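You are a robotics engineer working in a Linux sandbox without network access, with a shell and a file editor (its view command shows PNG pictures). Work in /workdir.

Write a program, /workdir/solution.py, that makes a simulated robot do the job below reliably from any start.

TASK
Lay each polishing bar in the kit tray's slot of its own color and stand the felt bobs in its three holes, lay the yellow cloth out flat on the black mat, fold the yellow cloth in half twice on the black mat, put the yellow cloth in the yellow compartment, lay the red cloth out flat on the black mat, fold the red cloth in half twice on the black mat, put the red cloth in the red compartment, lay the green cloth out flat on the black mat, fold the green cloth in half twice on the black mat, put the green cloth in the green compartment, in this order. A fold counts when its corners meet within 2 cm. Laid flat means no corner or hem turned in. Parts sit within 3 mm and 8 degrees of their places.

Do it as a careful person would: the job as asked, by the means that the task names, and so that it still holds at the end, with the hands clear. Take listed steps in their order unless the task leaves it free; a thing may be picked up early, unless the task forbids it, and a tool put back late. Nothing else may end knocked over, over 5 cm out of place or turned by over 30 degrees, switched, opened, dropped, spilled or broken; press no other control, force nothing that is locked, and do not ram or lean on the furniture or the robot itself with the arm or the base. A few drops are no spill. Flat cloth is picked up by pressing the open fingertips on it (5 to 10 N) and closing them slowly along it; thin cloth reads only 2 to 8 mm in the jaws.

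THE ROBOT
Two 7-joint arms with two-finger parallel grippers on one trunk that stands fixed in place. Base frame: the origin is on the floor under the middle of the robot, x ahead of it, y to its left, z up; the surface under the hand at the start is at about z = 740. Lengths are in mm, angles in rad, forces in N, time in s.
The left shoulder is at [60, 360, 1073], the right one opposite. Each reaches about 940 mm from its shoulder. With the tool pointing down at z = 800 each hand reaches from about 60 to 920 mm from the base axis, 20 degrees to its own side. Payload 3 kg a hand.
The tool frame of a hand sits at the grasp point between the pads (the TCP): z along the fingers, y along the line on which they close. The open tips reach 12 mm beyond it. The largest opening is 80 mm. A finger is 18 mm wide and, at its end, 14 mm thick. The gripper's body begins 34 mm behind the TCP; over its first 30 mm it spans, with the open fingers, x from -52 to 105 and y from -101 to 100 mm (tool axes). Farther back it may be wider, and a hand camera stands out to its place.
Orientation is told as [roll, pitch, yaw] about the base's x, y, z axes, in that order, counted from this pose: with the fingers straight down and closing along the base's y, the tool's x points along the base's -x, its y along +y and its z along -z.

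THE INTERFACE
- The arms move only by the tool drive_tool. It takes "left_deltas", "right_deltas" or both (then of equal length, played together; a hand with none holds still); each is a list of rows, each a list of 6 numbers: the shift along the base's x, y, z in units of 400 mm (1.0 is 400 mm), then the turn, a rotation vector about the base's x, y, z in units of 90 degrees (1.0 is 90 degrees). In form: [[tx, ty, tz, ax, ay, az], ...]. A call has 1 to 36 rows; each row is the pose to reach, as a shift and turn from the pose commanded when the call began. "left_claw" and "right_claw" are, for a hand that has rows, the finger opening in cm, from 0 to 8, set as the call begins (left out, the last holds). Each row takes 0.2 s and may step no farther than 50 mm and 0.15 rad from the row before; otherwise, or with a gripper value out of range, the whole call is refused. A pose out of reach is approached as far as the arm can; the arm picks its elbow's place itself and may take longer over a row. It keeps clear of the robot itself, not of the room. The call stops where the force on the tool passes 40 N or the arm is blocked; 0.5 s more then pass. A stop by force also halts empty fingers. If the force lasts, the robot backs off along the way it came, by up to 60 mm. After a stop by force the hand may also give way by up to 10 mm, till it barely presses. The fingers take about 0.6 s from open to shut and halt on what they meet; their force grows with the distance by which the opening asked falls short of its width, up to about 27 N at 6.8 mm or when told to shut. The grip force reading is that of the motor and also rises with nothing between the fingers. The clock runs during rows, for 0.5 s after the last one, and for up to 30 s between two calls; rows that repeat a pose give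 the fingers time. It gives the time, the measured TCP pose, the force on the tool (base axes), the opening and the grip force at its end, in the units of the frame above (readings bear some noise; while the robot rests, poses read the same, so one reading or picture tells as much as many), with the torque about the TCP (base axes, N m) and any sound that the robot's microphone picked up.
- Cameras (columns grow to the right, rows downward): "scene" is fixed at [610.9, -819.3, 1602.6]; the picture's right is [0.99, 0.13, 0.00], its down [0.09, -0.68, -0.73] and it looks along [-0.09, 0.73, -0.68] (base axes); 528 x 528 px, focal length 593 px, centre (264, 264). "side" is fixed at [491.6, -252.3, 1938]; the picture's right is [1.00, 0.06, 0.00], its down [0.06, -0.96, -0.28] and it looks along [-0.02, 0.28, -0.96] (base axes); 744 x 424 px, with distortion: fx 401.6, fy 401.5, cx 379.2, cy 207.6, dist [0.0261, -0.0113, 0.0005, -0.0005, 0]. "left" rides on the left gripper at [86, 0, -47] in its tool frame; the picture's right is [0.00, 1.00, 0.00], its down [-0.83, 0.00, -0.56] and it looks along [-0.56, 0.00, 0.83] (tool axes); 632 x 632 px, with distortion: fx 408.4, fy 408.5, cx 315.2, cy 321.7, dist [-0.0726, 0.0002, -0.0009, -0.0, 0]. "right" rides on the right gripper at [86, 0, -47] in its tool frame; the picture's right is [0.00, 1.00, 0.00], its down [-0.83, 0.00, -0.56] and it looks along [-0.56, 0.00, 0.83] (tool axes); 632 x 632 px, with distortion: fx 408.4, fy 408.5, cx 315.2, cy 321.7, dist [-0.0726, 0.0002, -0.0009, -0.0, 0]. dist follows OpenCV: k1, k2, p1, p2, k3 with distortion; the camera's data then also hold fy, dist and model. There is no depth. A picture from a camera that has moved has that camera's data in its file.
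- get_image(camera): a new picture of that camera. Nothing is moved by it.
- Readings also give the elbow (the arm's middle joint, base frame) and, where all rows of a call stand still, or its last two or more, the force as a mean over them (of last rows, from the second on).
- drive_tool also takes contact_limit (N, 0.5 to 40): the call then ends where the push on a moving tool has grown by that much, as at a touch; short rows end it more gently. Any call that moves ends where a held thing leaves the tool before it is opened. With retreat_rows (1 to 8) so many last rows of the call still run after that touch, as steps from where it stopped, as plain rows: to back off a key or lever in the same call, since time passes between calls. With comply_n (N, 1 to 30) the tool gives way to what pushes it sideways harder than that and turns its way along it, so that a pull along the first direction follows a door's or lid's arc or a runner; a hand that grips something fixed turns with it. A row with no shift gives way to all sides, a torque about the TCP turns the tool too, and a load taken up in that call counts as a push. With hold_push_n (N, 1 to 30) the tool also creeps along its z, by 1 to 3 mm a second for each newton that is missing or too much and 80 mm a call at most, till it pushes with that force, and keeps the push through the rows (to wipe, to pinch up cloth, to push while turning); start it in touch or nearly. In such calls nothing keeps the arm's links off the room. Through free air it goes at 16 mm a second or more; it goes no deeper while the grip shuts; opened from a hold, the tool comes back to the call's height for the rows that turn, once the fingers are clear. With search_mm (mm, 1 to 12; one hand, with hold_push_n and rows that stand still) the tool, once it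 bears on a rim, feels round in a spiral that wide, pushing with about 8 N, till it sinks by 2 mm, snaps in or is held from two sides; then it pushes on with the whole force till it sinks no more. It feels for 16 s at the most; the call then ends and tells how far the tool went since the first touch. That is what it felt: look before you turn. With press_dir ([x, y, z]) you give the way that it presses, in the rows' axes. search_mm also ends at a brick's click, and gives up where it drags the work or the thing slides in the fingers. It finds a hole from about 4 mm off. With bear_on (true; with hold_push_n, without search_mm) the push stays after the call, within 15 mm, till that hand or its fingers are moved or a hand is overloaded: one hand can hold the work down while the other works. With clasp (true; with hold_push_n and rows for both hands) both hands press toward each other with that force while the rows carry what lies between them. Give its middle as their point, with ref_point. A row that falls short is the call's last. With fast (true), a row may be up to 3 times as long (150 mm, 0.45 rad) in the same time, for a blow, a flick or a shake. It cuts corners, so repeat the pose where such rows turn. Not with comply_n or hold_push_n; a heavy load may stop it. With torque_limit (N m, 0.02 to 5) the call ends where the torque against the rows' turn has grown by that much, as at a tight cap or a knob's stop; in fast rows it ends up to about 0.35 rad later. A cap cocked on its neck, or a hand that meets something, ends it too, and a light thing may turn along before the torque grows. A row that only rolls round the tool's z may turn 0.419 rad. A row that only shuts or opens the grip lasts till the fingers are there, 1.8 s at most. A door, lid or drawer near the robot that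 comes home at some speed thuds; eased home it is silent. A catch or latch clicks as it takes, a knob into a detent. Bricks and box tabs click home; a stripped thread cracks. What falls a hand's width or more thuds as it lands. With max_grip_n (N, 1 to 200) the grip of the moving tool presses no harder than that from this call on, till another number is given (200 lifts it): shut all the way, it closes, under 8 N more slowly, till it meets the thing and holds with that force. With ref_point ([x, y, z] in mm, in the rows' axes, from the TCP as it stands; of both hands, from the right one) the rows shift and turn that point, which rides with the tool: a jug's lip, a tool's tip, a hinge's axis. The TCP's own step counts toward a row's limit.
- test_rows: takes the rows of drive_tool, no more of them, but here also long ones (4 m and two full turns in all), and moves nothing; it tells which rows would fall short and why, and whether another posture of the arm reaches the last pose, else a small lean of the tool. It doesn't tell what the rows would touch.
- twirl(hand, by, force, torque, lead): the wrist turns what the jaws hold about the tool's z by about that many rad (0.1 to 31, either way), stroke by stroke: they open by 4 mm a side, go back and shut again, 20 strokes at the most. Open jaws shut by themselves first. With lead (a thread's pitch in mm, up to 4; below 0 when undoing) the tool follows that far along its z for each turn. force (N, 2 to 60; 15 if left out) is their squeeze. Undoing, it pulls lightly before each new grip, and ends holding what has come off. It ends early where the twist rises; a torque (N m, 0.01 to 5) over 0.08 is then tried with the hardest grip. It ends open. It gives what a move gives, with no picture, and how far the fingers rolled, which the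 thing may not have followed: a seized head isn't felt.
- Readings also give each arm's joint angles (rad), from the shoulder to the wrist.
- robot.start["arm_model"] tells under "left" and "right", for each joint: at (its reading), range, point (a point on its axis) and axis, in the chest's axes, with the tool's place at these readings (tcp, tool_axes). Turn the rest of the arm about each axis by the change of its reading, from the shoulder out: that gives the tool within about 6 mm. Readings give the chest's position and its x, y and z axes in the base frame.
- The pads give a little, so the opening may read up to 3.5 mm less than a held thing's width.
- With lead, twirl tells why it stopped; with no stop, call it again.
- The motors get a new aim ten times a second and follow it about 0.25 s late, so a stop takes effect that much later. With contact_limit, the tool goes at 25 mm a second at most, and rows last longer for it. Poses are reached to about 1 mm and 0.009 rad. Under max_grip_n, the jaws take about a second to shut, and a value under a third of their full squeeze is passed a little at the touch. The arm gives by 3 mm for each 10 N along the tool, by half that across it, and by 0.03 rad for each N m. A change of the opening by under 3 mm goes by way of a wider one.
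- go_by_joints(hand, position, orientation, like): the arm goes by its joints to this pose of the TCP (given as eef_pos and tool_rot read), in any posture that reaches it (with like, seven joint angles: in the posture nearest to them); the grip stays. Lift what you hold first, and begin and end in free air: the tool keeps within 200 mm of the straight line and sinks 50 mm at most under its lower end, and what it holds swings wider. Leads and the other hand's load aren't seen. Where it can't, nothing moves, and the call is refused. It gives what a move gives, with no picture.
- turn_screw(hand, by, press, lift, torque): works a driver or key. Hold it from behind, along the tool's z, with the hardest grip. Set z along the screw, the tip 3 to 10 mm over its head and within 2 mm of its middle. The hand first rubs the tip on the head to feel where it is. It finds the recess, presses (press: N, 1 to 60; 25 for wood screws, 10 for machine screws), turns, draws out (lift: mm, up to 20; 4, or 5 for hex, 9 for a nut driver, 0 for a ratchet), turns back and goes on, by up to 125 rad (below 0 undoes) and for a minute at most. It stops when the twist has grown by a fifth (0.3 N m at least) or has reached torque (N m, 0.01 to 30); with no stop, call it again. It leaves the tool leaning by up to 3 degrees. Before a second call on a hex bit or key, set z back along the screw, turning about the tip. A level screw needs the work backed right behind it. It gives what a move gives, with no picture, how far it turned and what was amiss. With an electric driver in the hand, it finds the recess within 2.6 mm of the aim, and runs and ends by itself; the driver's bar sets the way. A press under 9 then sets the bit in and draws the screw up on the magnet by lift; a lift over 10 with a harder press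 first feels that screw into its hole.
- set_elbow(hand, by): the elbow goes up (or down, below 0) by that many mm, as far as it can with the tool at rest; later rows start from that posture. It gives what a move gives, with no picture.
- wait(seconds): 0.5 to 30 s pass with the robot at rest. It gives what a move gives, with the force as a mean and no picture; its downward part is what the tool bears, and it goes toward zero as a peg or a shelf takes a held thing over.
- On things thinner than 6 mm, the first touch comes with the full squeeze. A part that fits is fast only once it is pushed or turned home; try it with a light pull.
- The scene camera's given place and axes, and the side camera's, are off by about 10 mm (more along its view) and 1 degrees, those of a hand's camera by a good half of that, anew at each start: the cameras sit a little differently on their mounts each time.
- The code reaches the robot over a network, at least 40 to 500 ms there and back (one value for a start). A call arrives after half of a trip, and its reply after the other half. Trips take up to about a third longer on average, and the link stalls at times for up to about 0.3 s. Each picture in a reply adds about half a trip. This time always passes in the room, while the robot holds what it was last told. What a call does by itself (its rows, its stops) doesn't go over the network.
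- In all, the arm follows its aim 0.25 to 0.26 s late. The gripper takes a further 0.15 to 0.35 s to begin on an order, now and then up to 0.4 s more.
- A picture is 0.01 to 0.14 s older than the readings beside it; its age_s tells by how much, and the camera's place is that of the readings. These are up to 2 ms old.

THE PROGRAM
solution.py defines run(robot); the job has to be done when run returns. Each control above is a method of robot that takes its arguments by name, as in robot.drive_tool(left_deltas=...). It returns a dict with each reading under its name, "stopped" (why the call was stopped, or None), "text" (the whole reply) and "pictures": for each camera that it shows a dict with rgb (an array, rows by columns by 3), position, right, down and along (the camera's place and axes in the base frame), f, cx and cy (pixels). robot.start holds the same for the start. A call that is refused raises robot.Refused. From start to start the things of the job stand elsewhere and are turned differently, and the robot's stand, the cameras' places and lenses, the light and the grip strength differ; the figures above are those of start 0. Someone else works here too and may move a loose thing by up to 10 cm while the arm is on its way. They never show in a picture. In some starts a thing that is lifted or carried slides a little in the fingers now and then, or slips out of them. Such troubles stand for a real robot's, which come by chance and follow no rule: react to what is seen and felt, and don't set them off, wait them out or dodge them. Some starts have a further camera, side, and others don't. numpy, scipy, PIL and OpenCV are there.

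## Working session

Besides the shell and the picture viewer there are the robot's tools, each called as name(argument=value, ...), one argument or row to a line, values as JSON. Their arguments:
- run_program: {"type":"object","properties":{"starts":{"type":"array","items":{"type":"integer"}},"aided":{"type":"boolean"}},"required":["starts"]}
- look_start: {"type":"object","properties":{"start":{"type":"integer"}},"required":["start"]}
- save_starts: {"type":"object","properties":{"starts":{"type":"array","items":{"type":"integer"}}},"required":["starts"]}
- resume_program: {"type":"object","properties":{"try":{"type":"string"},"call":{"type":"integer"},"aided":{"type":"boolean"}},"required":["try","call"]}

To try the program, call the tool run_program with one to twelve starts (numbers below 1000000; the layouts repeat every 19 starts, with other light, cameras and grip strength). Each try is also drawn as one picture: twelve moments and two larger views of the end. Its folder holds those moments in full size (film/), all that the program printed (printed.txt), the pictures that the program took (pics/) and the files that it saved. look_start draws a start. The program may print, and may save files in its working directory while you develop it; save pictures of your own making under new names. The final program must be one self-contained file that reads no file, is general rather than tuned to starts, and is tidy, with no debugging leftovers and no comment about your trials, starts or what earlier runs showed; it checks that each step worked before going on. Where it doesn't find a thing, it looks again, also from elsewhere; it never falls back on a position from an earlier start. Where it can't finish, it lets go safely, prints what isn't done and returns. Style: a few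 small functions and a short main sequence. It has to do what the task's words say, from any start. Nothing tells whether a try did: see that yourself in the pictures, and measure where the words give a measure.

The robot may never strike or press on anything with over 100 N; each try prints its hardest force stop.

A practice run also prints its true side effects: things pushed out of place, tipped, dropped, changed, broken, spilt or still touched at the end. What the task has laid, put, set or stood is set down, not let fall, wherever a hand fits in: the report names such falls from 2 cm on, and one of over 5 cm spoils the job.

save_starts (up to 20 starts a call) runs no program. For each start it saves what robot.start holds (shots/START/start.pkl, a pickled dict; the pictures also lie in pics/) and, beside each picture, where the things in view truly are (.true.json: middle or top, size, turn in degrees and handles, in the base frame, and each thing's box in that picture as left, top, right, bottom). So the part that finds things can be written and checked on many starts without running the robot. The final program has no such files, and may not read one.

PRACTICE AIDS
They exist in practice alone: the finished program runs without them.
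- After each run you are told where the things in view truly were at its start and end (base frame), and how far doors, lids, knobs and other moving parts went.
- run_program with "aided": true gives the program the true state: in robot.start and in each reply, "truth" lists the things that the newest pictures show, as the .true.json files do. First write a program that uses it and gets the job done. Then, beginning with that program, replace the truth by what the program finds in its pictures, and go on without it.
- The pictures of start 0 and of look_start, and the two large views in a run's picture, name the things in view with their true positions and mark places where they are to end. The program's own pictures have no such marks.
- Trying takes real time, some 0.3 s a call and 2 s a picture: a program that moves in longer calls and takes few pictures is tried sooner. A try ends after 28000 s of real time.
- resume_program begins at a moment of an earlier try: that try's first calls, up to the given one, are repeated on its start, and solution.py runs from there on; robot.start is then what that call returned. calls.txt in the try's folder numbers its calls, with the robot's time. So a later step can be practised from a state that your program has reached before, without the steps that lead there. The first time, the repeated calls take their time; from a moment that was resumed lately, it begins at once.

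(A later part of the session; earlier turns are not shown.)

View /workdir/tmp/m.png

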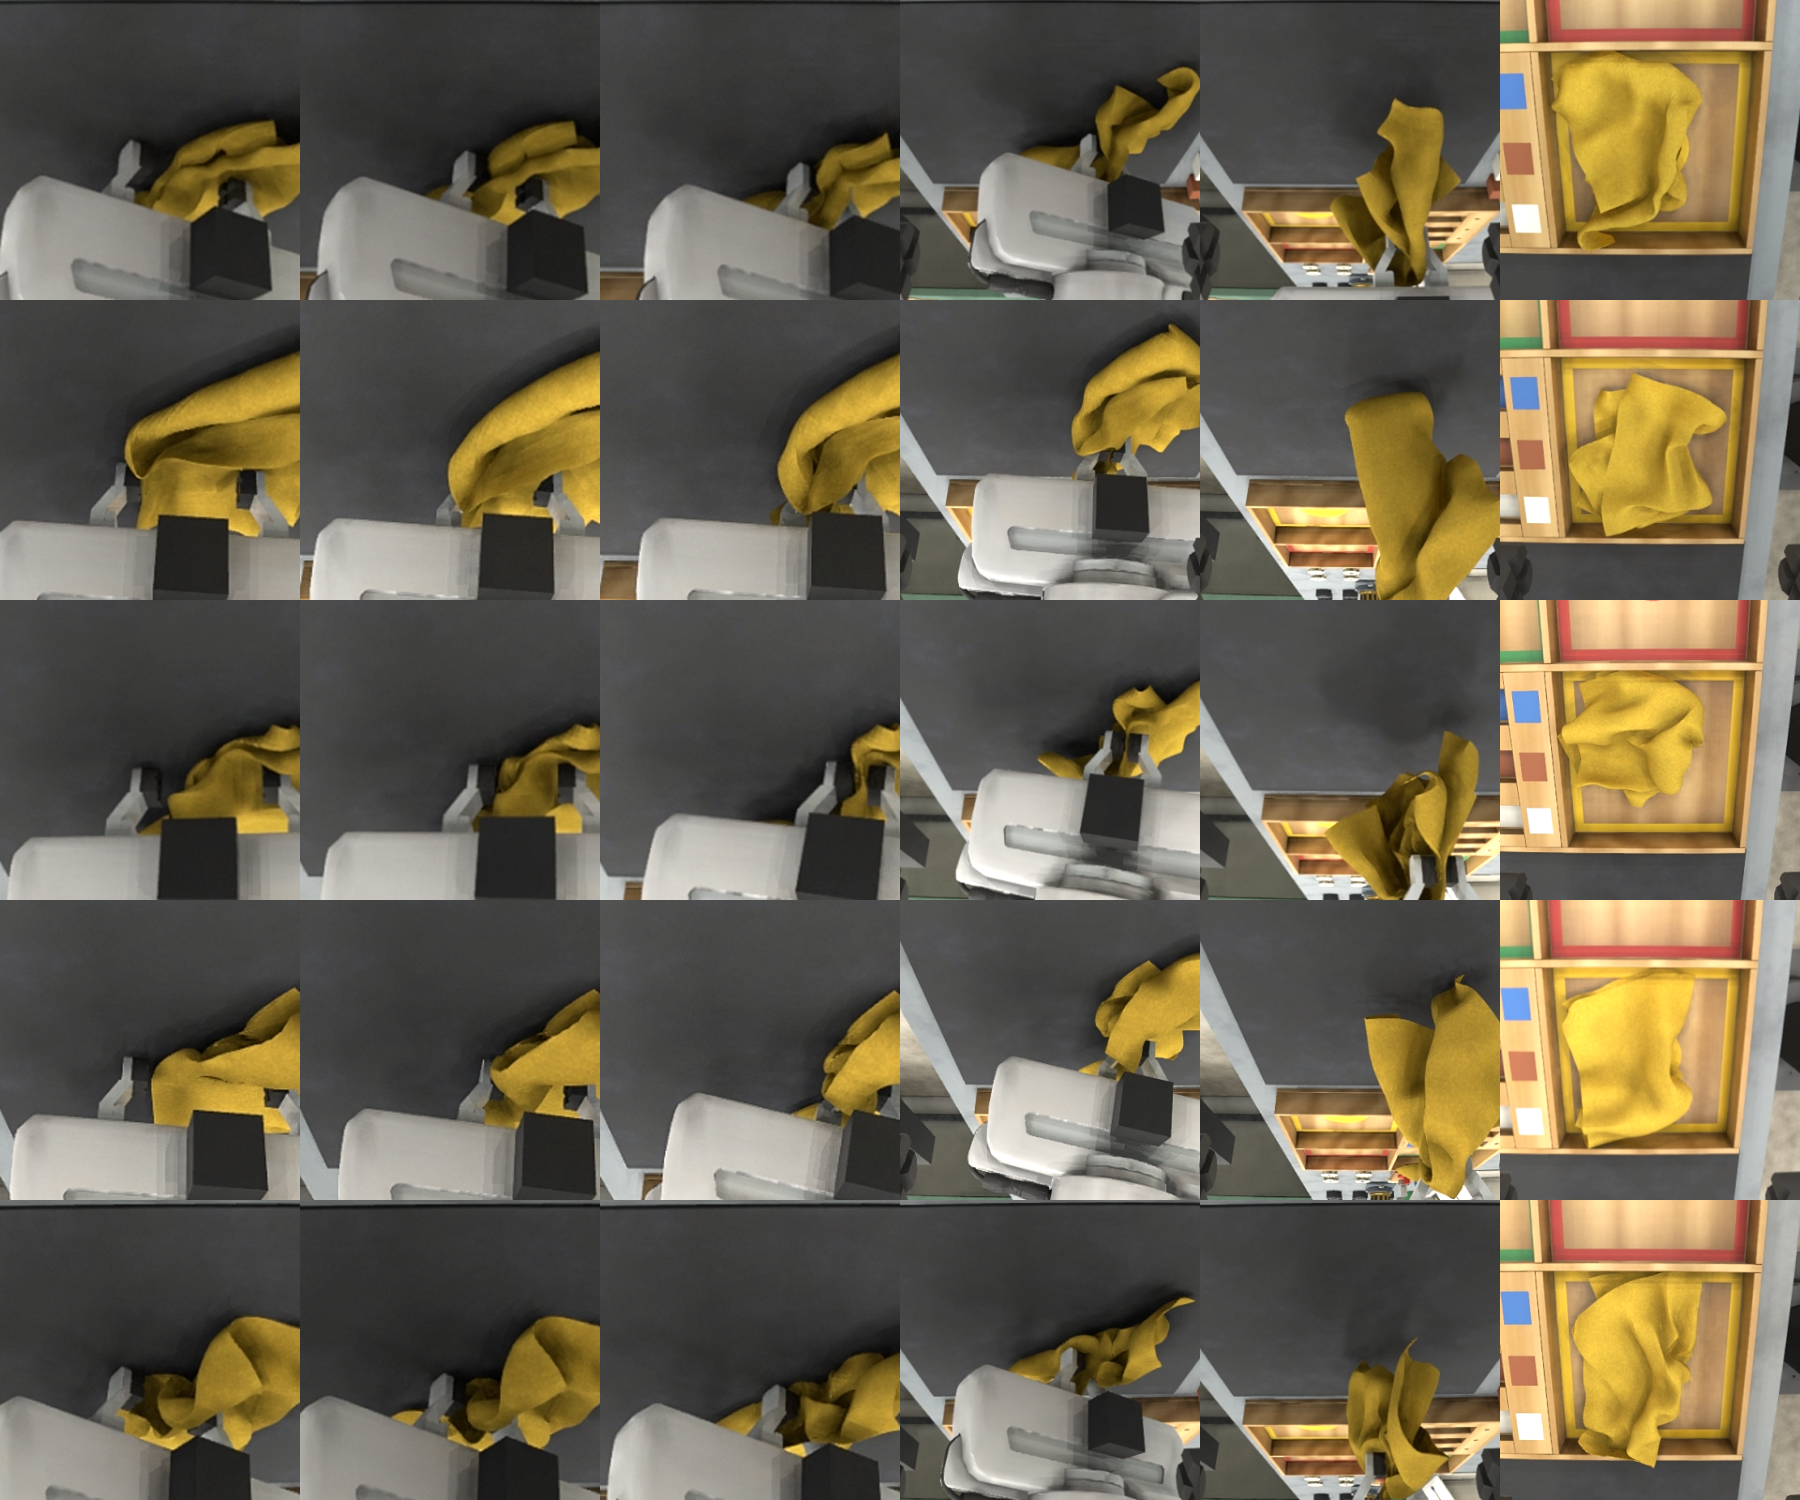

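```bash
cd /workdir && ls && wc -l src/*.py exp/*.py && cat build.sh && cat src/a_core.py
```

```text
__pycache__
base.py
build.sh
dev.py
exp
mont.py
off.py
old
pics
py
runs
shots
solution.py
src
start0
tmp
  288 src/a_core.py
   92 src/b_mat.py
  117 src/c_parts.py
  300 src/d_spread.py
   21 exp/e1.py
   83 exp/e2.py
   98 exp/e3.py
   15 exp/e4.py
   79 exp/e5.py
  165 exp/e6.py
   20 exp/e7.py
   96 exp/e8.py
 1374 total
#!/bin/bash
# build.sh EXPERIMENT.py -> solution.py with dev helpers;  build.sh -> final
cd /workdir
if [ -z "$1" ]; then cat src/[a-z]_*.py > solution.py; else cat src/[a-y]_*.py dev.py "$1" > solution.py; fi
python3 -m py_compile solution.py && wc -l solution.py
"""Pack a polishing kit: bars into slots, bobs into holes, three cloths spread, folded and put away."""
from itertools import combinations, product

import cv2
import numpy as np
from scipy.ndimage import gaussian_filter1d, map_coordinates
from scipy.optimize import least_squares
from scipy.signal import find_peaks
from scipy.spatial.distance import cdist
from scipy.spatial.transform import Rotation
from scipy.stats import siegelslopes

PI = np.pi
HANDS = ("left", "right")
SIDE = {"left": 1, "right": -1}
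OTHER = {"left": "right", "right": "left"}
UP = np.array([0.0, 0.0, 1.0])
TIP = 12.0  # the fingertips reach this far beyond the TCP
COLOURS = {  # ranges of hue and saturation
    "white": (-120, 240, 0.0, 0.24), "blue": (200, 235, 0.3, 1.0), "brown": (11, 26, 0.35, 1.0),
    "yellow": (38.5, 66, 0.58, 1.0), "red": (-25, 10.5, 0.35, 1.0), "green": (100, 160, 0.22, 1.0),
}


class Trouble(Exception):
    """A step did not work."""


# ---------------------------------------------------------------- geometry

def vec(*values):
    return np.array(values, float)


def at(point, z):
    return vec(point[0], point[1], z)


def norm(v):
    return float(np.linalg.norm(v))


def unit(v):
    return v / max(norm(v), 1e-9)


def heading(angle):
    return vec(np.cos(angle), np.sin(angle), 0)


def bearing(v):
    return float(np.arctan2(v[1], v[0]))


def wrap(angle, period=2 * PI, about=0.0):
    return (angle - about + period / 2) % period - period / 2 + about


def spin(rotvec):
    return Rotation.from_rotvec(rotvec).as_matrix()


def tool(yaw=0.0, pitch=0.0, roll=0.0):
    """Tool axes as columns; with no angles the fingers point down and close along y."""
    return Rotation.from_euler("xyz", [roll, pitch, yaw]).as_matrix() @ np.diag([-1.0, 1.0, -1.0])


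def outward(hand, turn=0.0, pitch=0.0):
    """Tool axes with the camera on the hand's own side; pitch -pi/2 points it at the other hand."""
    return tool(-SIDE[hand] * PI / 2 + turn, pitch)


# ---------------------------------------------------------------- pictures

class Picture:
    """A hand camera's picture with its corrected pose and neutral colours."""

    def __init__(self, data, place, mount, gains):
        self.rgb = data["rgb"].astype(np.float32) * gains.astype(np.float32)
        self.lens = np.array([[data["f"], 0, data["cx"]], [0, data.get("fy", data["f"]), data["cy"]], [0, 0, 1.0]])
        self.dist = np.array(data.get("dist", np.zeros(5)), float)
        axes = np.column_stack([data["right"], data["down"], data["along"]])
        self.given = place, Rotation.from_matrix(axes).as_matrix()
        self.remount(mount)

    def remount(self, mount):
        self.eye = self.given[0] + self.given[1] @ mount[:3]
        self.axes = self.given[1] @ spin(mount[3:])

    def project(self, points):
        local = (np.asarray(points, float) - self.eye) @ self.axes
        depth = np.maximum(local[..., 2], 1e-3)
        x, y = np.clip(local[..., 0] / depth, -1.5, 1.5), np.clip(local[..., 1] / depth, -1.5, 1.5)
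        k1, k2, p1, p2, k3 = self.dist
        r2 = x * x + y * y
        radial = 1 + r2 * (k1 + r2 * (k2 + r2 * k3))
        u = x * radial + 2 * p1 * x * y + p2 * (r2 + 2 * x * x)
        v = y * radial + 2 * p2 * x * y + p1 * (r2 + 2 * y * y)
        return np.stack([u, v], -1) * np.diag(self.lens)[:2] + self.lens[:2, 2]

    def rays(self, pixels):
        flat = cv2.undistortPoints(np.asarray(pixels, float).reshape(-1, 1, 2), self.lens, self.dist)[:, 0]
        rays = np.column_stack([flat, np.ones(len(flat))]) @ self.axes.T
        return rays / np.linalg.norm(rays, axis=1, keepdims=True)

    def on_plane(self, pixels, z):
        rays = self.rays(pixels)
        return self.eye + rays * ((z - self.eye[2]) / rays[:, 2])[:, None]

    def sees(self, points, margin=2):
        pixels = self.project(points)
        return np.all((pixels > margin) & (pixels < vec(*self.rgb.shape[1::-1]) - 1 - margin), axis=-1)

    def sample(self, points):
        """Colours at a grid of points; black where the picture does not reach."""
        pixels = self.project(points).astype(np.float32)
        return cv2.remap(self.rgb, pixels[..., 0], pixels[..., 1], cv2.INTER_LINEAR)


class Plan:
    """A picture redrawn as seen from above, for things at the height of middle; rows run along x."""

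    def __init__(self, picture, middle, reach, cell=1.0):
        self.corner, self.cell = middle - vec(reach, reach, 0), cell
        steps = np.arange(0, 2 * reach, cell)
        self.points = self.corner + np.stack(np.meshgrid(steps, steps, [0.0], indexing="ij"), -1)[:, :, 0]
        self.rgb = picture.sample(self.points)
        self.seen = picture.sees(self.points)

    def place(self, pixels):
        """Base coordinates of (column, row) pixels."""
        pixels = np.asarray(pixels, float)
        return self.corner + self.cell * np.stack([pixels[..., 1], pixels[..., 0], 0 * pixels[..., 0]], -1)


def coloured(rgb, colour):
    """Brightness where the picture has this colour, zero elsewhere."""
    hue, saturation, value = cv2.split(cv2.cvtColor(cv2.GaussianBlur(rgb, (0, 0), 0.8), cv2.COLOR_RGB2HSV))
    hue = wrap(hue, 360, 60)
    first, last, palest, deepest = COLOURS[colour]
    return value * ((first <= hue) & (hue <= last) & (palest <= saturation) & (saturation <= deepest) & (value > 14))


def patches(mask, least=20):
    """The connected parts of a mask, largest first."""
    count, labels, stats, _ = cv2.connectedComponentsWithStats(mask.astype(np.uint8))
    order = sorted(range(1, count), key=lambda i: -stats[i, cv2.CC_STAT_AREA])
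    return [labels == i for i in order if stats[i, cv2.CC_STAT_AREA] >= least]


def outline(mask):
    contours, _ = cv2.findContours(mask.astype(np.uint8), cv2.RETR_EXTERNAL, cv2.CHAIN_APPROX_NONE)
    return max(contours, key=len)[:, 0].astype(float)


def grown(mask, size):
    return cv2.dilate(mask.astype(np.uint8), cv2.getStructuringElement(cv2.MORPH_ELLIPSE, (size | 1, size | 1))) > 0


def opened(mask, size):
    return grown(~grown(~mask, size), size)


def box_round(points):
    """Middle, length, width and bearing of the smallest rectangle round points on a level."""
    (x, y), (a, b), degrees = cv2.minAreaRect(points[:, :2].astype(np.float32))
    return vec(x, y, points[0, 2]), max(a, b), min(a, b), wrap(np.radians(degrees + (a < b) * 90), PI)


def faces(plan, colour, length, width, slack):
    """Middle and bearing of each evenly lit face of this colour and size, brightest first."""
    light, found = coloured(plan.rgb, colour), []
    peaks = cv2.GaussianBlur(light, (0, 0), 2.5 / plan.cell)
    for _ in range(25):
        spot = np.unravel_index(peaks.argmax(), peaks.shape)
        if peaks[spot] < 45:
            break
        for share in (0.88, 0.8):
            labels = cv2.connectedComponents(opened(light > share * peaks[spot], 5).astype(np.uint8))[1]
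            face = (labels == labels[spot]) & (labels > 0)
            if face.any():
                middle, long, short, yaw = box_round(plan.place(outline(face)))
                full = face.sum() * plan.cell ** 2 > 0.7 * long * short
                if full and max(abs(long - length), abs(short - width)) < slack:
                    found.append((middle, yaw))
                    break
        face[spot] = True
        peaks[grown(face, int(12 / plan.cell))] = 0
    return found


def meeting(eyes, rays):
    """The point nearest to all the rays, and its greatest distance from one of them."""
    across = [np.eye(3) - np.outer(ray, ray) for ray in rays]
    point = np.linalg.lstsq(sum(across), sum(a @ eye for a, eye in zip(across, eyes)), rcond=None)[0]
    return point, max(norm(a @ (point - eye)) for a, eye in zip(across, eyes))


# ---------------------------------------------------------------- the robot

class Rig:
    """The robot, driven by poses in the base frame, with calibrated hand cameras."""

    def __init__(self, robot):
        self.robot, self.state = robot, robot.start
        self.mount = {hand: np.zeros(6) for hand in HANDS}
        self.gains = {hand: np.ones(3) for hand in HANDS}
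        self.camera = {}
        for hand in HANDS:
            data, axes = robot.start["pictures"][hand], self.axes(hand)
            self.camera[hand] = (data["position"] - self.tcp(hand)) @ axes, data["along"] @ axes

    def tcp(self, hand):
        return vec(*self.state[hand + "_eef_pos"])

    def axes(self, hand):
        return tool(*self.state[hand + "_tool_rot"][::-1])

    def width(self, hand):
        return self.state[hand + "_width"]

    def force(self, hand):
        return vec(*self.state.get(hand + "_mean force", self.state[hand + "_wrist_force"]))

    def look(self, hand):
        place = self.tcp(hand) + self.axes(hand) @ self.camera[hand][0]
        return Picture(self.robot.get_image(camera=hand)["pictures"][hand], place, self.mount[hand], self.gains[hand])

    def wait(self, seconds):
        self.state = self.robot.wait(seconds=seconds)

    def viewpoint(self, hand, target, distance, axes):
        """The tool pose from which the hand's camera looks at target."""
        place, along = self.camera[hand]
        return target - axes @ (place + distance * along), axes

    def drive(self, rows, jaws=None, **options):
        """One call with rows of (shift in mm, turn in rad); tells why it was stopped, if it was."""
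        for hand, steps in rows.items():
            options[hand + "_deltas"] = (np.array(steps, float) / np.repeat([400, PI / 2], 3)).tolist()
            if jaws is not None:
                options[hand + "_claw"] = jaws / 10
        self.state = self.robot.drive_tool(**options)
        return self.state["stopped"]

    def stay(self, hands, rows=1, **options):
        return self.drive({hand: np.zeros((rows, 6)) for hand in hands}, **options)

    def follow(self, ways, step=45.0, ease=False, rest=0, **options):
        """Take each hand through its (point, axes) stations in step with the other; axes may be None."""
        paths = self.interpolate(ways, step, ease, rest)
        bases = {hand: (self.tcp(hand), self.axes(hand)) for hand in ways}
        for first in range(0, max(map(len, paths.values())), 36):
            parts = {hand: path[first:first + 36] for hand, path in paths.items()}
            rows = {hand: [[*(point - bases[hand][0]), *Rotation.from_matrix(axes @ bases[hand][1].T).as_rotvec()]
                           for point, axes in part] for hand, part in parts.items()}
            if self.drive(rows, **options):
                break
            bases = {hand: part[-1] for hand, part in parts.items()}
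        return self.state["stopped"]

    def interpolate(self, ways, step, ease, rest):
        count, legs = max(map(len, ways.values())), {}
        for hand, way in ways.items():
            point, axes, legs[hand] = self.tcp(hand), self.axes(hand), []
            for goal, goal_axes in list(way) + [way[-1]] * (count - len(way)):
                goal_axes = axes if goal_axes is None else goal_axes
                legs[hand].append((point, axes, goal - point, Rotation.from_matrix(goal_axes @ axes.T).as_rotvec()))
                point, axes = goal, goal_axes
        cost = np.max([[max(norm(leg[2]) / step, norm(leg[3]) / 0.14, 1e-6) for leg in legs[hand]] for hand in ways], 0)
        ticks = np.arange(int(np.ceil(cost.sum())) + 4 * ease)
        speed = np.minimum(np.minimum(ticks + 1, len(ticks) - ticks), 5 if ease else 1)
        progress = np.interp(np.cumsum(speed) / speed.sum() * cost.sum(), np.r_[0, np.cumsum(cost)], range(count + 1))
        paths = {hand: [] for hand in ways}
        for part in np.r_[progress, [count] * rest]:
            index = min(int(part), count - 1)
            for hand in ways:
                point, axes, shift, turn = legs[hand][index]
                paths[hand].append((point + (part - index) * shift, spin((part - index) * turn) @ axes))
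        return paths

    def move(self, ways, **options):
        """Like follow, for free air: being stopped is trouble."""
        if self.follow(ways, **options):
            raise Trouble(self.state["stopped"])

    def go(self, hand, point, axes=None, **options):
        self.move({hand: [(point, axes)]}, **options)
```

```bash
cd /workdir && cat src/d_spread.py
```

```text
# ---------------------------------------------------------------- seeing cloth

CLOTH, LAYER = 243.0, 1.4


class Cloth:
    """A cloth's outline as seen from above."""

    def __init__(self, plan, mask):
        self.plan, self.mask = plan, mask
        self.area = mask.sum() * plan.cell ** 2
        self.edge = gaussian_filter1d(plan.place(outline(mask)), 1.0, axis=0, mode="wrap")
        self.middle = plan.place(np.argwhere(mask).mean(axis=0)[::-1])

    def foothold(self, hand, yaws, merit):
        """The place of highest merit where both open fingers stand on the cloth, and the tool's yaw."""
        depth = cv2.distanceTransform(self.mask.astype(np.uint8), cv2.DIST_L2, 5)
        cells = np.argwhere(self.mask)[::5]
        points, options = self.plan.place(cells[:, ::-1]), []
        worth = merit(points) - 3 * np.maximum(overreach(hand, points) + 30, 0)
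        for yaw in yaws:
            reach = heading(yaw + PI / 2)[:2] * (PINCH / 2 + 7)
            footing = np.min([map_coordinates(depth, (cells + k * reach).T, order=0) for k in (-1, 0, 1)], axis=0)
            score = worth + 10 * np.minimum(footing - 8, 0)
            options.append((score.max(), points[score.argmax()], yaw))
        return max(options, key=lambda option: option[0])[1:]

    def yaw(self, about):
        return wrap(box_round(self.edge)[3], PI / 2, about)

    def corners(self, ahead):
        """The two corners on the side that faces ahead: the one to the left of that way, and the other."""
        return [self.edge[np.argmax(self.edge @ (ahead + side * np.cross(UP, ahead)))] for side in (1, -1)]

    def rim(self, point, out, reach=30):
        """Where the outline that faces out passes point, and the way it faces there."""
        along = np.cross(UP, out)
        a, b = (self.edge - point) @ along, (self.edge - point) @ out
        near = (np.abs(a) < reach) & (np.abs(b) < 45)
        if near.sum() < reach:
            raise Trouble("the cloth's edge is not where it should be")
        slope, offset = siegelslopes(b[near], a[near])
        return point + offset * out, unit(out - slope * along)


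def find_cloth(picture, colour, near, reach=300, cell=1.0):
    """The largest piece of this colour round near that is no mere mark, or None."""
    plan = Plan(picture, near, reach, cell)
    mask = ~opened(~(coloured(plan.rgb, colour) > 0), 7)
    parts = patches(opened(mask, 3), 5000)
    return Cloth(plan, parts[0]) if parts else None


def view_mat(rig, mat, colour, hand="right"):
    """The cloth on the mat as this hand sees it; the other hand goes out of the way unless it holds the cloth."""
    other, ways = OTHER[hand], {hand: [rig.viewpoint(hand, mat, 400, outward(hand, 0, 0.3))]}
    if rig.width(other) > 12:
        ways[other] = [rest_pose(other)]
    rig.move({h: [(at(rig.tcp(h), max(rig.tcp(h)[2], 900)), None)] + way for h, way in ways.items()}, jaws=80, rest=1)
    cloth = find_cloth(rig.look(hand), colour, mat + 2 * UP)
    if not cloth:
        raise Trouble("the cloth is not on the mat")
    log('CLOTH area %.3f' % (cloth.area / CLOTH ** 2), *box_round(cloth.edge))
    return cloth


# ---------------------------------------------------------------- handling cloth

PINCH = 48.0  # the jaws' opening before a pinch
CROSSWISE = -1.45  # the yaw of a pair of hands with the left one far and the right one near
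INSET = 14.0  # a hem is pinched this far from its ends


def pair(middle, yaw, span, lean=0.0, roll=0.0):
    """Poses of the hands side by side, closing along yaw; they lean apart, and roll lowers the finger ahead."""
    line = heading(yaw + PI / 2)
    return {hand: (middle + SIDE[hand] * span / 2 * line, spin(roll * line) @ outward(hand, yaw, -lean)) for hand in HANDS}


def stand(axes, opening):
    """How high the TCP is when the lowest edge of a finger touches a level."""
    return np.abs(axes[2]) @ vec(9, opening / 2 + 14, TIP)


def press(rig, hands, force):
    for _ in range(3):
        if not rig.stay(hands, 3, hold_push_n=force):
            return


def touch(rig, holds, surface, opening, force):
    """Set each hand's fingers down at its (point, axes) and press."""
    low = {hand: (at(point, surface + stand(axes, opening)), axes) for hand, (point, axes) in holds.items()}
    ways = {hand: [(point + 11 * UP, axes)] for hand, (point, axes) in low.items()}
    if any(norm((rig.tcp(hand) - low[hand][0])[:2]) > 25 for hand in holds):
        ways = {hand: [(at(rig.tcp(hand), max(rig.tcp(hand)[2], point[2] + 70)), None), (point + 70 * UP, axes)] + ways[hand]
                for hand, (point, axes) in low.items()}
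    rig.move(ways, jaws=opening, rest=1)
    rig.follow({hand: [(point + 4 * UP, axes)] for hand, (point, axes) in low.items()}, step=5, rest=1)
    rig.follow({hand: [(point + 0.5 * UP, axes)] for hand, (point, axes) in low.items()}, step=1.5)
    press(rig, holds, force)


def slide(rig, goals, force, step=5):
    """Push the pressing fingers to each hand's (point, axes), taking the cloth along."""
    for _ in range(5):
        ways = {}
        for hand, (point, axes) in goals.items():
            rise = stand(axes, rig.width(hand)) - stand(rig.axes(hand), rig.width(hand))
            goal = at(point, rig.tcp(hand)[2] + rise)
            ways[hand] = [(at(rig.tcp(hand) + 0.25 * (goal - rig.tcp(hand)), goal[2]), axes), (goal, axes)]
        if not rig.follow(ways, step=step, hold_push_n=force):
            return
        press(rig, goals, force)


def lift(rig, hands, height):
    rig.follow({hand: [(rig.tcp(hand) + height * UP, None)] for hand in hands}, step=20)


def pinch(rig, holds, surface, force=7):
    """Press open fingers on the cloth at each hand's (point, axes) and close them along it."""
    for opening in (PINCH, PINCH + 6, PINCH + 12):
        touch(rig, holds, surface, opening, force)
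        for _ in range(3):
            if not rig.stay(holds, jaws=0, hold_push_n=force):
                break
            press(rig, holds, force)
        log('PINCH', opening, [(h[0], rig.width(h)) for h in holds])
        holds = {hand: pose for hand, pose in holds.items() if rig.width(hand) < 1.1}
        if not holds:
            return
        lift(rig, holds, 12)
    raise Trouble("the fingers missed the cloth")


def let_go(rig, hands, sweep=np.zeros(3)):
    """Open the fingers, brush the pinched ridge over, and lift the hands."""
    rig.stay(hands, jaws=40)
    rig.move({hand: [(rig.tcp(hand) + sweep, None), (rig.tcp(hand) + 1.3 * sweep + 20 * UP, None),
                     (rig.tcp(hand) + 1.3 * sweep + 90 * UP, None)] for hand in hands}, step=20)


def held_span(rig):
    return norm((rig.tcp("left") - rig.tcp("right"))[:2])


def hang(rig, middle, yaw, span, lean=0.0):
    """Lift what both hands hold and carry it, turning as one, until it hangs from middle."""
    left, right = rig.tcp("left"), rig.tcp("right")
    first = np.r_[at((left + right) / 2, max(left[2], right[2], middle[2] - 60)), bearing(left - right) - PI / 2, held_span(rig)]
    stations = [pair(row[:3], *row[3:], lean)
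                for row in np.linspace(first, np.r_[middle, yaw, span], 2 + int(abs(yaw - first[3]) / 0.3))[1:]]
    rig.move({hand: [(at(rig.tcp(hand), first[2]), None)] + [poses[hand] for poses in stations] for hand in HANDS},
             step=35, ease=True, rest=2)
    if min(map(rig.width, HANDS)) < 0.6:
        raise Trouble("the cloth slipped out of the fingers")


def pull_taut(rig, most):
    """Draw the left hand away until the cloth between the hands is just tight; gives their distance."""
    line = unit(at(rig.tcp("left") - rig.tcp("right"), 0))
    was = held_span(rig)
    st = rig.follow({"left": [(rig.tcp("left") + most * line, None)]}, step=2, contact_limit=3)
    log('TAUT', was, held_span(rig), bool(st))
    return held_span(rig) - 3


def lay(rig, tail, yaw, forward, span, depth, lean=0.0, slack=0.0, ending=((-18, 48, 0), (10, 18, 0))):
    """Let the cloth hang that deep between the hands and lay it from tail on, forward (1) or backward (-1) along yaw.

    The ending's stations give the hands' way from where the cloth would end, their height and their roll.
    """
    ahead = forward * heading(yaw)
    hang(rig, tail - 15 * ahead + (depth + 75) * UP, yaw, span, lean)
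    if slack:
        span = pull_taut(rig, slack)
    stations = [pair(tail + (depth + TIP) * UP, yaw, span, lean)]
    stations += [pair(tail + (depth + along) * ahead + up * UP, yaw, span, lean, forward * roll) for along, up, roll in ending]
    rig.move({hand: [poses[hand] for poses in stations] for hand in HANDS}, step=20, ease=True)
    return ahead, span


# ---------------------------------------------------------------- spreading a cloth

HANG_HEIGHT = 530.0  # above the mat


def watching(hand, apex, turn):
    """The pose from which a hand's camera looks level at a cloth that hangs from apex."""
    axes = outward(hand, -SIDE[hand] * turn, 0.6 - PI / 2)
    return apex - 300 * (unit(at(axes[:, 2], 0)) + UP), axes


def tip_rays(picture, colour, apex):
    """Rays to the three lowest tips in the outline of the cloth that hangs from apex."""
    parts = patches(opened(coloured(picture.rgb, colour) > 0, 3), 400)
    if not parts:
        raise Trouble("no cloth hangs from the hand")
    axis = picture.project(apex - np.outer(np.arange(40, 260, 20), UP))
    rays = picture.rays(min(map(outline, parts), key=lambda edge: cdist(axis, edge).min(axis=1).mean()))
    facing = unit(at(apex - picture.eye, 0))
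    drop = -rays[:, 2] * ((apex - picture.eye) @ facing) / (rays @ facing)
    rays, drop = np.roll(rays, -drop.argmin(), axis=0), gaussian_filter1d(np.roll(drop, -drop.argmin()), 2)
    return rays[sorted(find_peaks(drop, prominence=2)[0], key=lambda i: -drop[i])[:3]]


def lowest_tip(rig, holder, colour):
    """The lowest tip of the hanging cloth on which three pictures from the free hand agree."""
    free, apex, pictures = OTHER[holder], rig.tcp(holder), []
    for turn in (0.45, -0.3, 0.07):
        rig.go(free, *watching(free, apex, turn), jaws=80, rest=1)
        pictures.append(rig.look(free))
    eyes = [picture.eye for picture in pictures]
    tips = [meeting(eyes, rays) for rays in product(*(tip_rays(picture, colour, apex) for picture in pictures))]
    tips = [(point, miss) for point, miss in tips if norm((point - apex)[:2]) < 150 and norm(point - apex) < 370]
    if not tips:
        raise Trouble("the hanging cloth shows no tip")
    return min(tips, key=lambda tip: tip[0][2] + 6 * tip[1])[0]


def catch(rig, holder, colour):
    """Take the lowest tip of the hanging cloth with the free hand; gives the length between the hands."""
    free, apex = OTHER[holder], rig.tcp(holder)
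    aside, level = vec(0, SIDE[free], 0), outward(free, 0, -PI / 2)
    for _ in range(3):
        goal = lowest_tip(rig, holder, colour) + 12 * UP
        log('TIP', goal - apex)
        rig.go(free, goal + 110 * aside, level, jaws=70, rest=1)
        rig.go(free, goal, step=35)
        rig.stay([free], jaws=0)
        if rig.width(free) > 0.6:
            return norm(goal - apex)
        rig.go(free, goal + 110 * aside, jaws=70)
    raise Trouble("the fingers missed the hanging cloth")


def hand_over(rig, holder, apex, length):
    """Bring the caught tip up to apex and let the holder go."""
    free, mirror, slack = OTHER[holder], vec(1, SIDE[holder], 1), np.clip(0.7 * length, 150, 200)
    rig.move({free: [(apex + mirror * vec(0, -90, -220), outward(free, 0, -0.8)),
                     (apex + mirror * vec(0, -20, -110), outward(free))],
              holder: [(apex + mirror * vec(0, slack - 120, -80), None),
                       (apex + mirror * vec(0, slack - 20, -150), outward(holder, 0, -0.7))]}, ease=True)
    rig.stay([holder], jaws=70)
    rig.move({free: [(apex, outward(free))], holder: [watching(holder, apex, 0.45)]}, ease=True)


def take_diagonal(rig, mat, colour, cloth):
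    """Pick the cloth up anyhow and pass it from hand to hand until they hold opposite corners; gives their distance."""
    point, yaw = cloth.foothold("left", np.linspace(-1.2, 0.9, 8), lambda p: np.linalg.norm(p - cloth.middle, axis=1))
    take_over(rig, "left")
    pinch(rig, {"left": (point, tool(yaw))}, mat[2])
    apex, holder = mat + vec(-10, -30, HANG_HEIGHT), "left"
    rig.move({"left": [(at(point, mat[2] + 340), None), (apex, outward("left"))],
              "right": [watching("right", apex, 0.45)]}, ease=True)
    length = catch(rig, holder, colour)
    for _ in range(4):
        hand_over(rig, holder, apex, length)
        holder = OTHER[holder]
        length = catch(rig, holder, colour)
        log('LEN', length)
        if length > 280:
            break
    return length + 15


def open_up(rig, mat, colour, span):
    """Lay the cloth, held by opposite corners, as a triangle; take its tip instead of one and lay it as a square."""
    middle = mat + vec(100, span / 2 - 125, 0)
    rig.move({hand: [pose] for hand, pose in pair(middle + 330 * UP, 0, span).items()}, ease=True)
    let_go(rig, ["left"], 20 * lay(rig, middle - vec(12, 0, 0), 0, -1, span, 178)[0])
    cloth, held = view_mat(rig, mat, colour, "left"), at(rig.tcp("right"), mat[2] + 2)
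    tip = max(cloth.edge, key=lambda p: p[0] - 0.5 * abs(norm(p - held) - 235))
    hem = unit(held - tip)
    inward = np.cross(UP, hem) * np.sign(np.cross(UP, hem) @ (cloth.middle - tip))
    pinch(rig, {"left": (tip + 36 * inward + 20 * hem, outward("left", wrap(bearing(inward), PI)))}, mat[2])
    lay(rig, mat - 140 * heading(CROSSWISE), CROSSWISE, 1, 208, 200, slack=30, ending=((-18, 48, 0), (10, 24, 0)))
    let_go(rig, HANDS)


def lay_flat(rig, mat, cloth, side, tab=36.0, back=30.0):
    """Pinch the cloth a tab's length behind the hem on that side of the mat, lay it anew and draw the tab out."""
    out = -side * heading(cloth.yaw(CROSSWISE))
    ends = cloth.corners(out)[::-side]
    hem = unit(ends[0] - ends[1])
    inward = -side * np.cross(UP, hem)
    pinch(rig, {hand: (end + (tab + PINCH / 2) * inward - SIDE[hand] * INSET * hem, outward(hand, bearing(hem) - PI / 2))
                for hand, end in zip(HANDS, ends)}, mat[2])
    yaw, forward = (CROSSWISE, -1) if side > 0 else (CROSSWISE + PI / 2, 1)
    tail = mat - forward * (CLOTH / 2 + 15) * heading(yaw)
    ahead, span = lay(rig, tail, yaw, forward, held_span(rig) - 4, CLOTH - tab - PINCH, slack=24,
                      ending=((-2, tab + TIP + 4, 0), (-2 - back, 17, 0.08)))
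    for h in HANDS: rig.look(h)
    press(rig, HANDS, 4)
    rig.stay(HANDS, jaws=60, hold_push_n=4)
    slide(rig, pair(tail + (CLOTH - tab - 5) * ahead, yaw, span, roll=0.2 * forward), 4)
    lift(rig, HANDS, 60)
```

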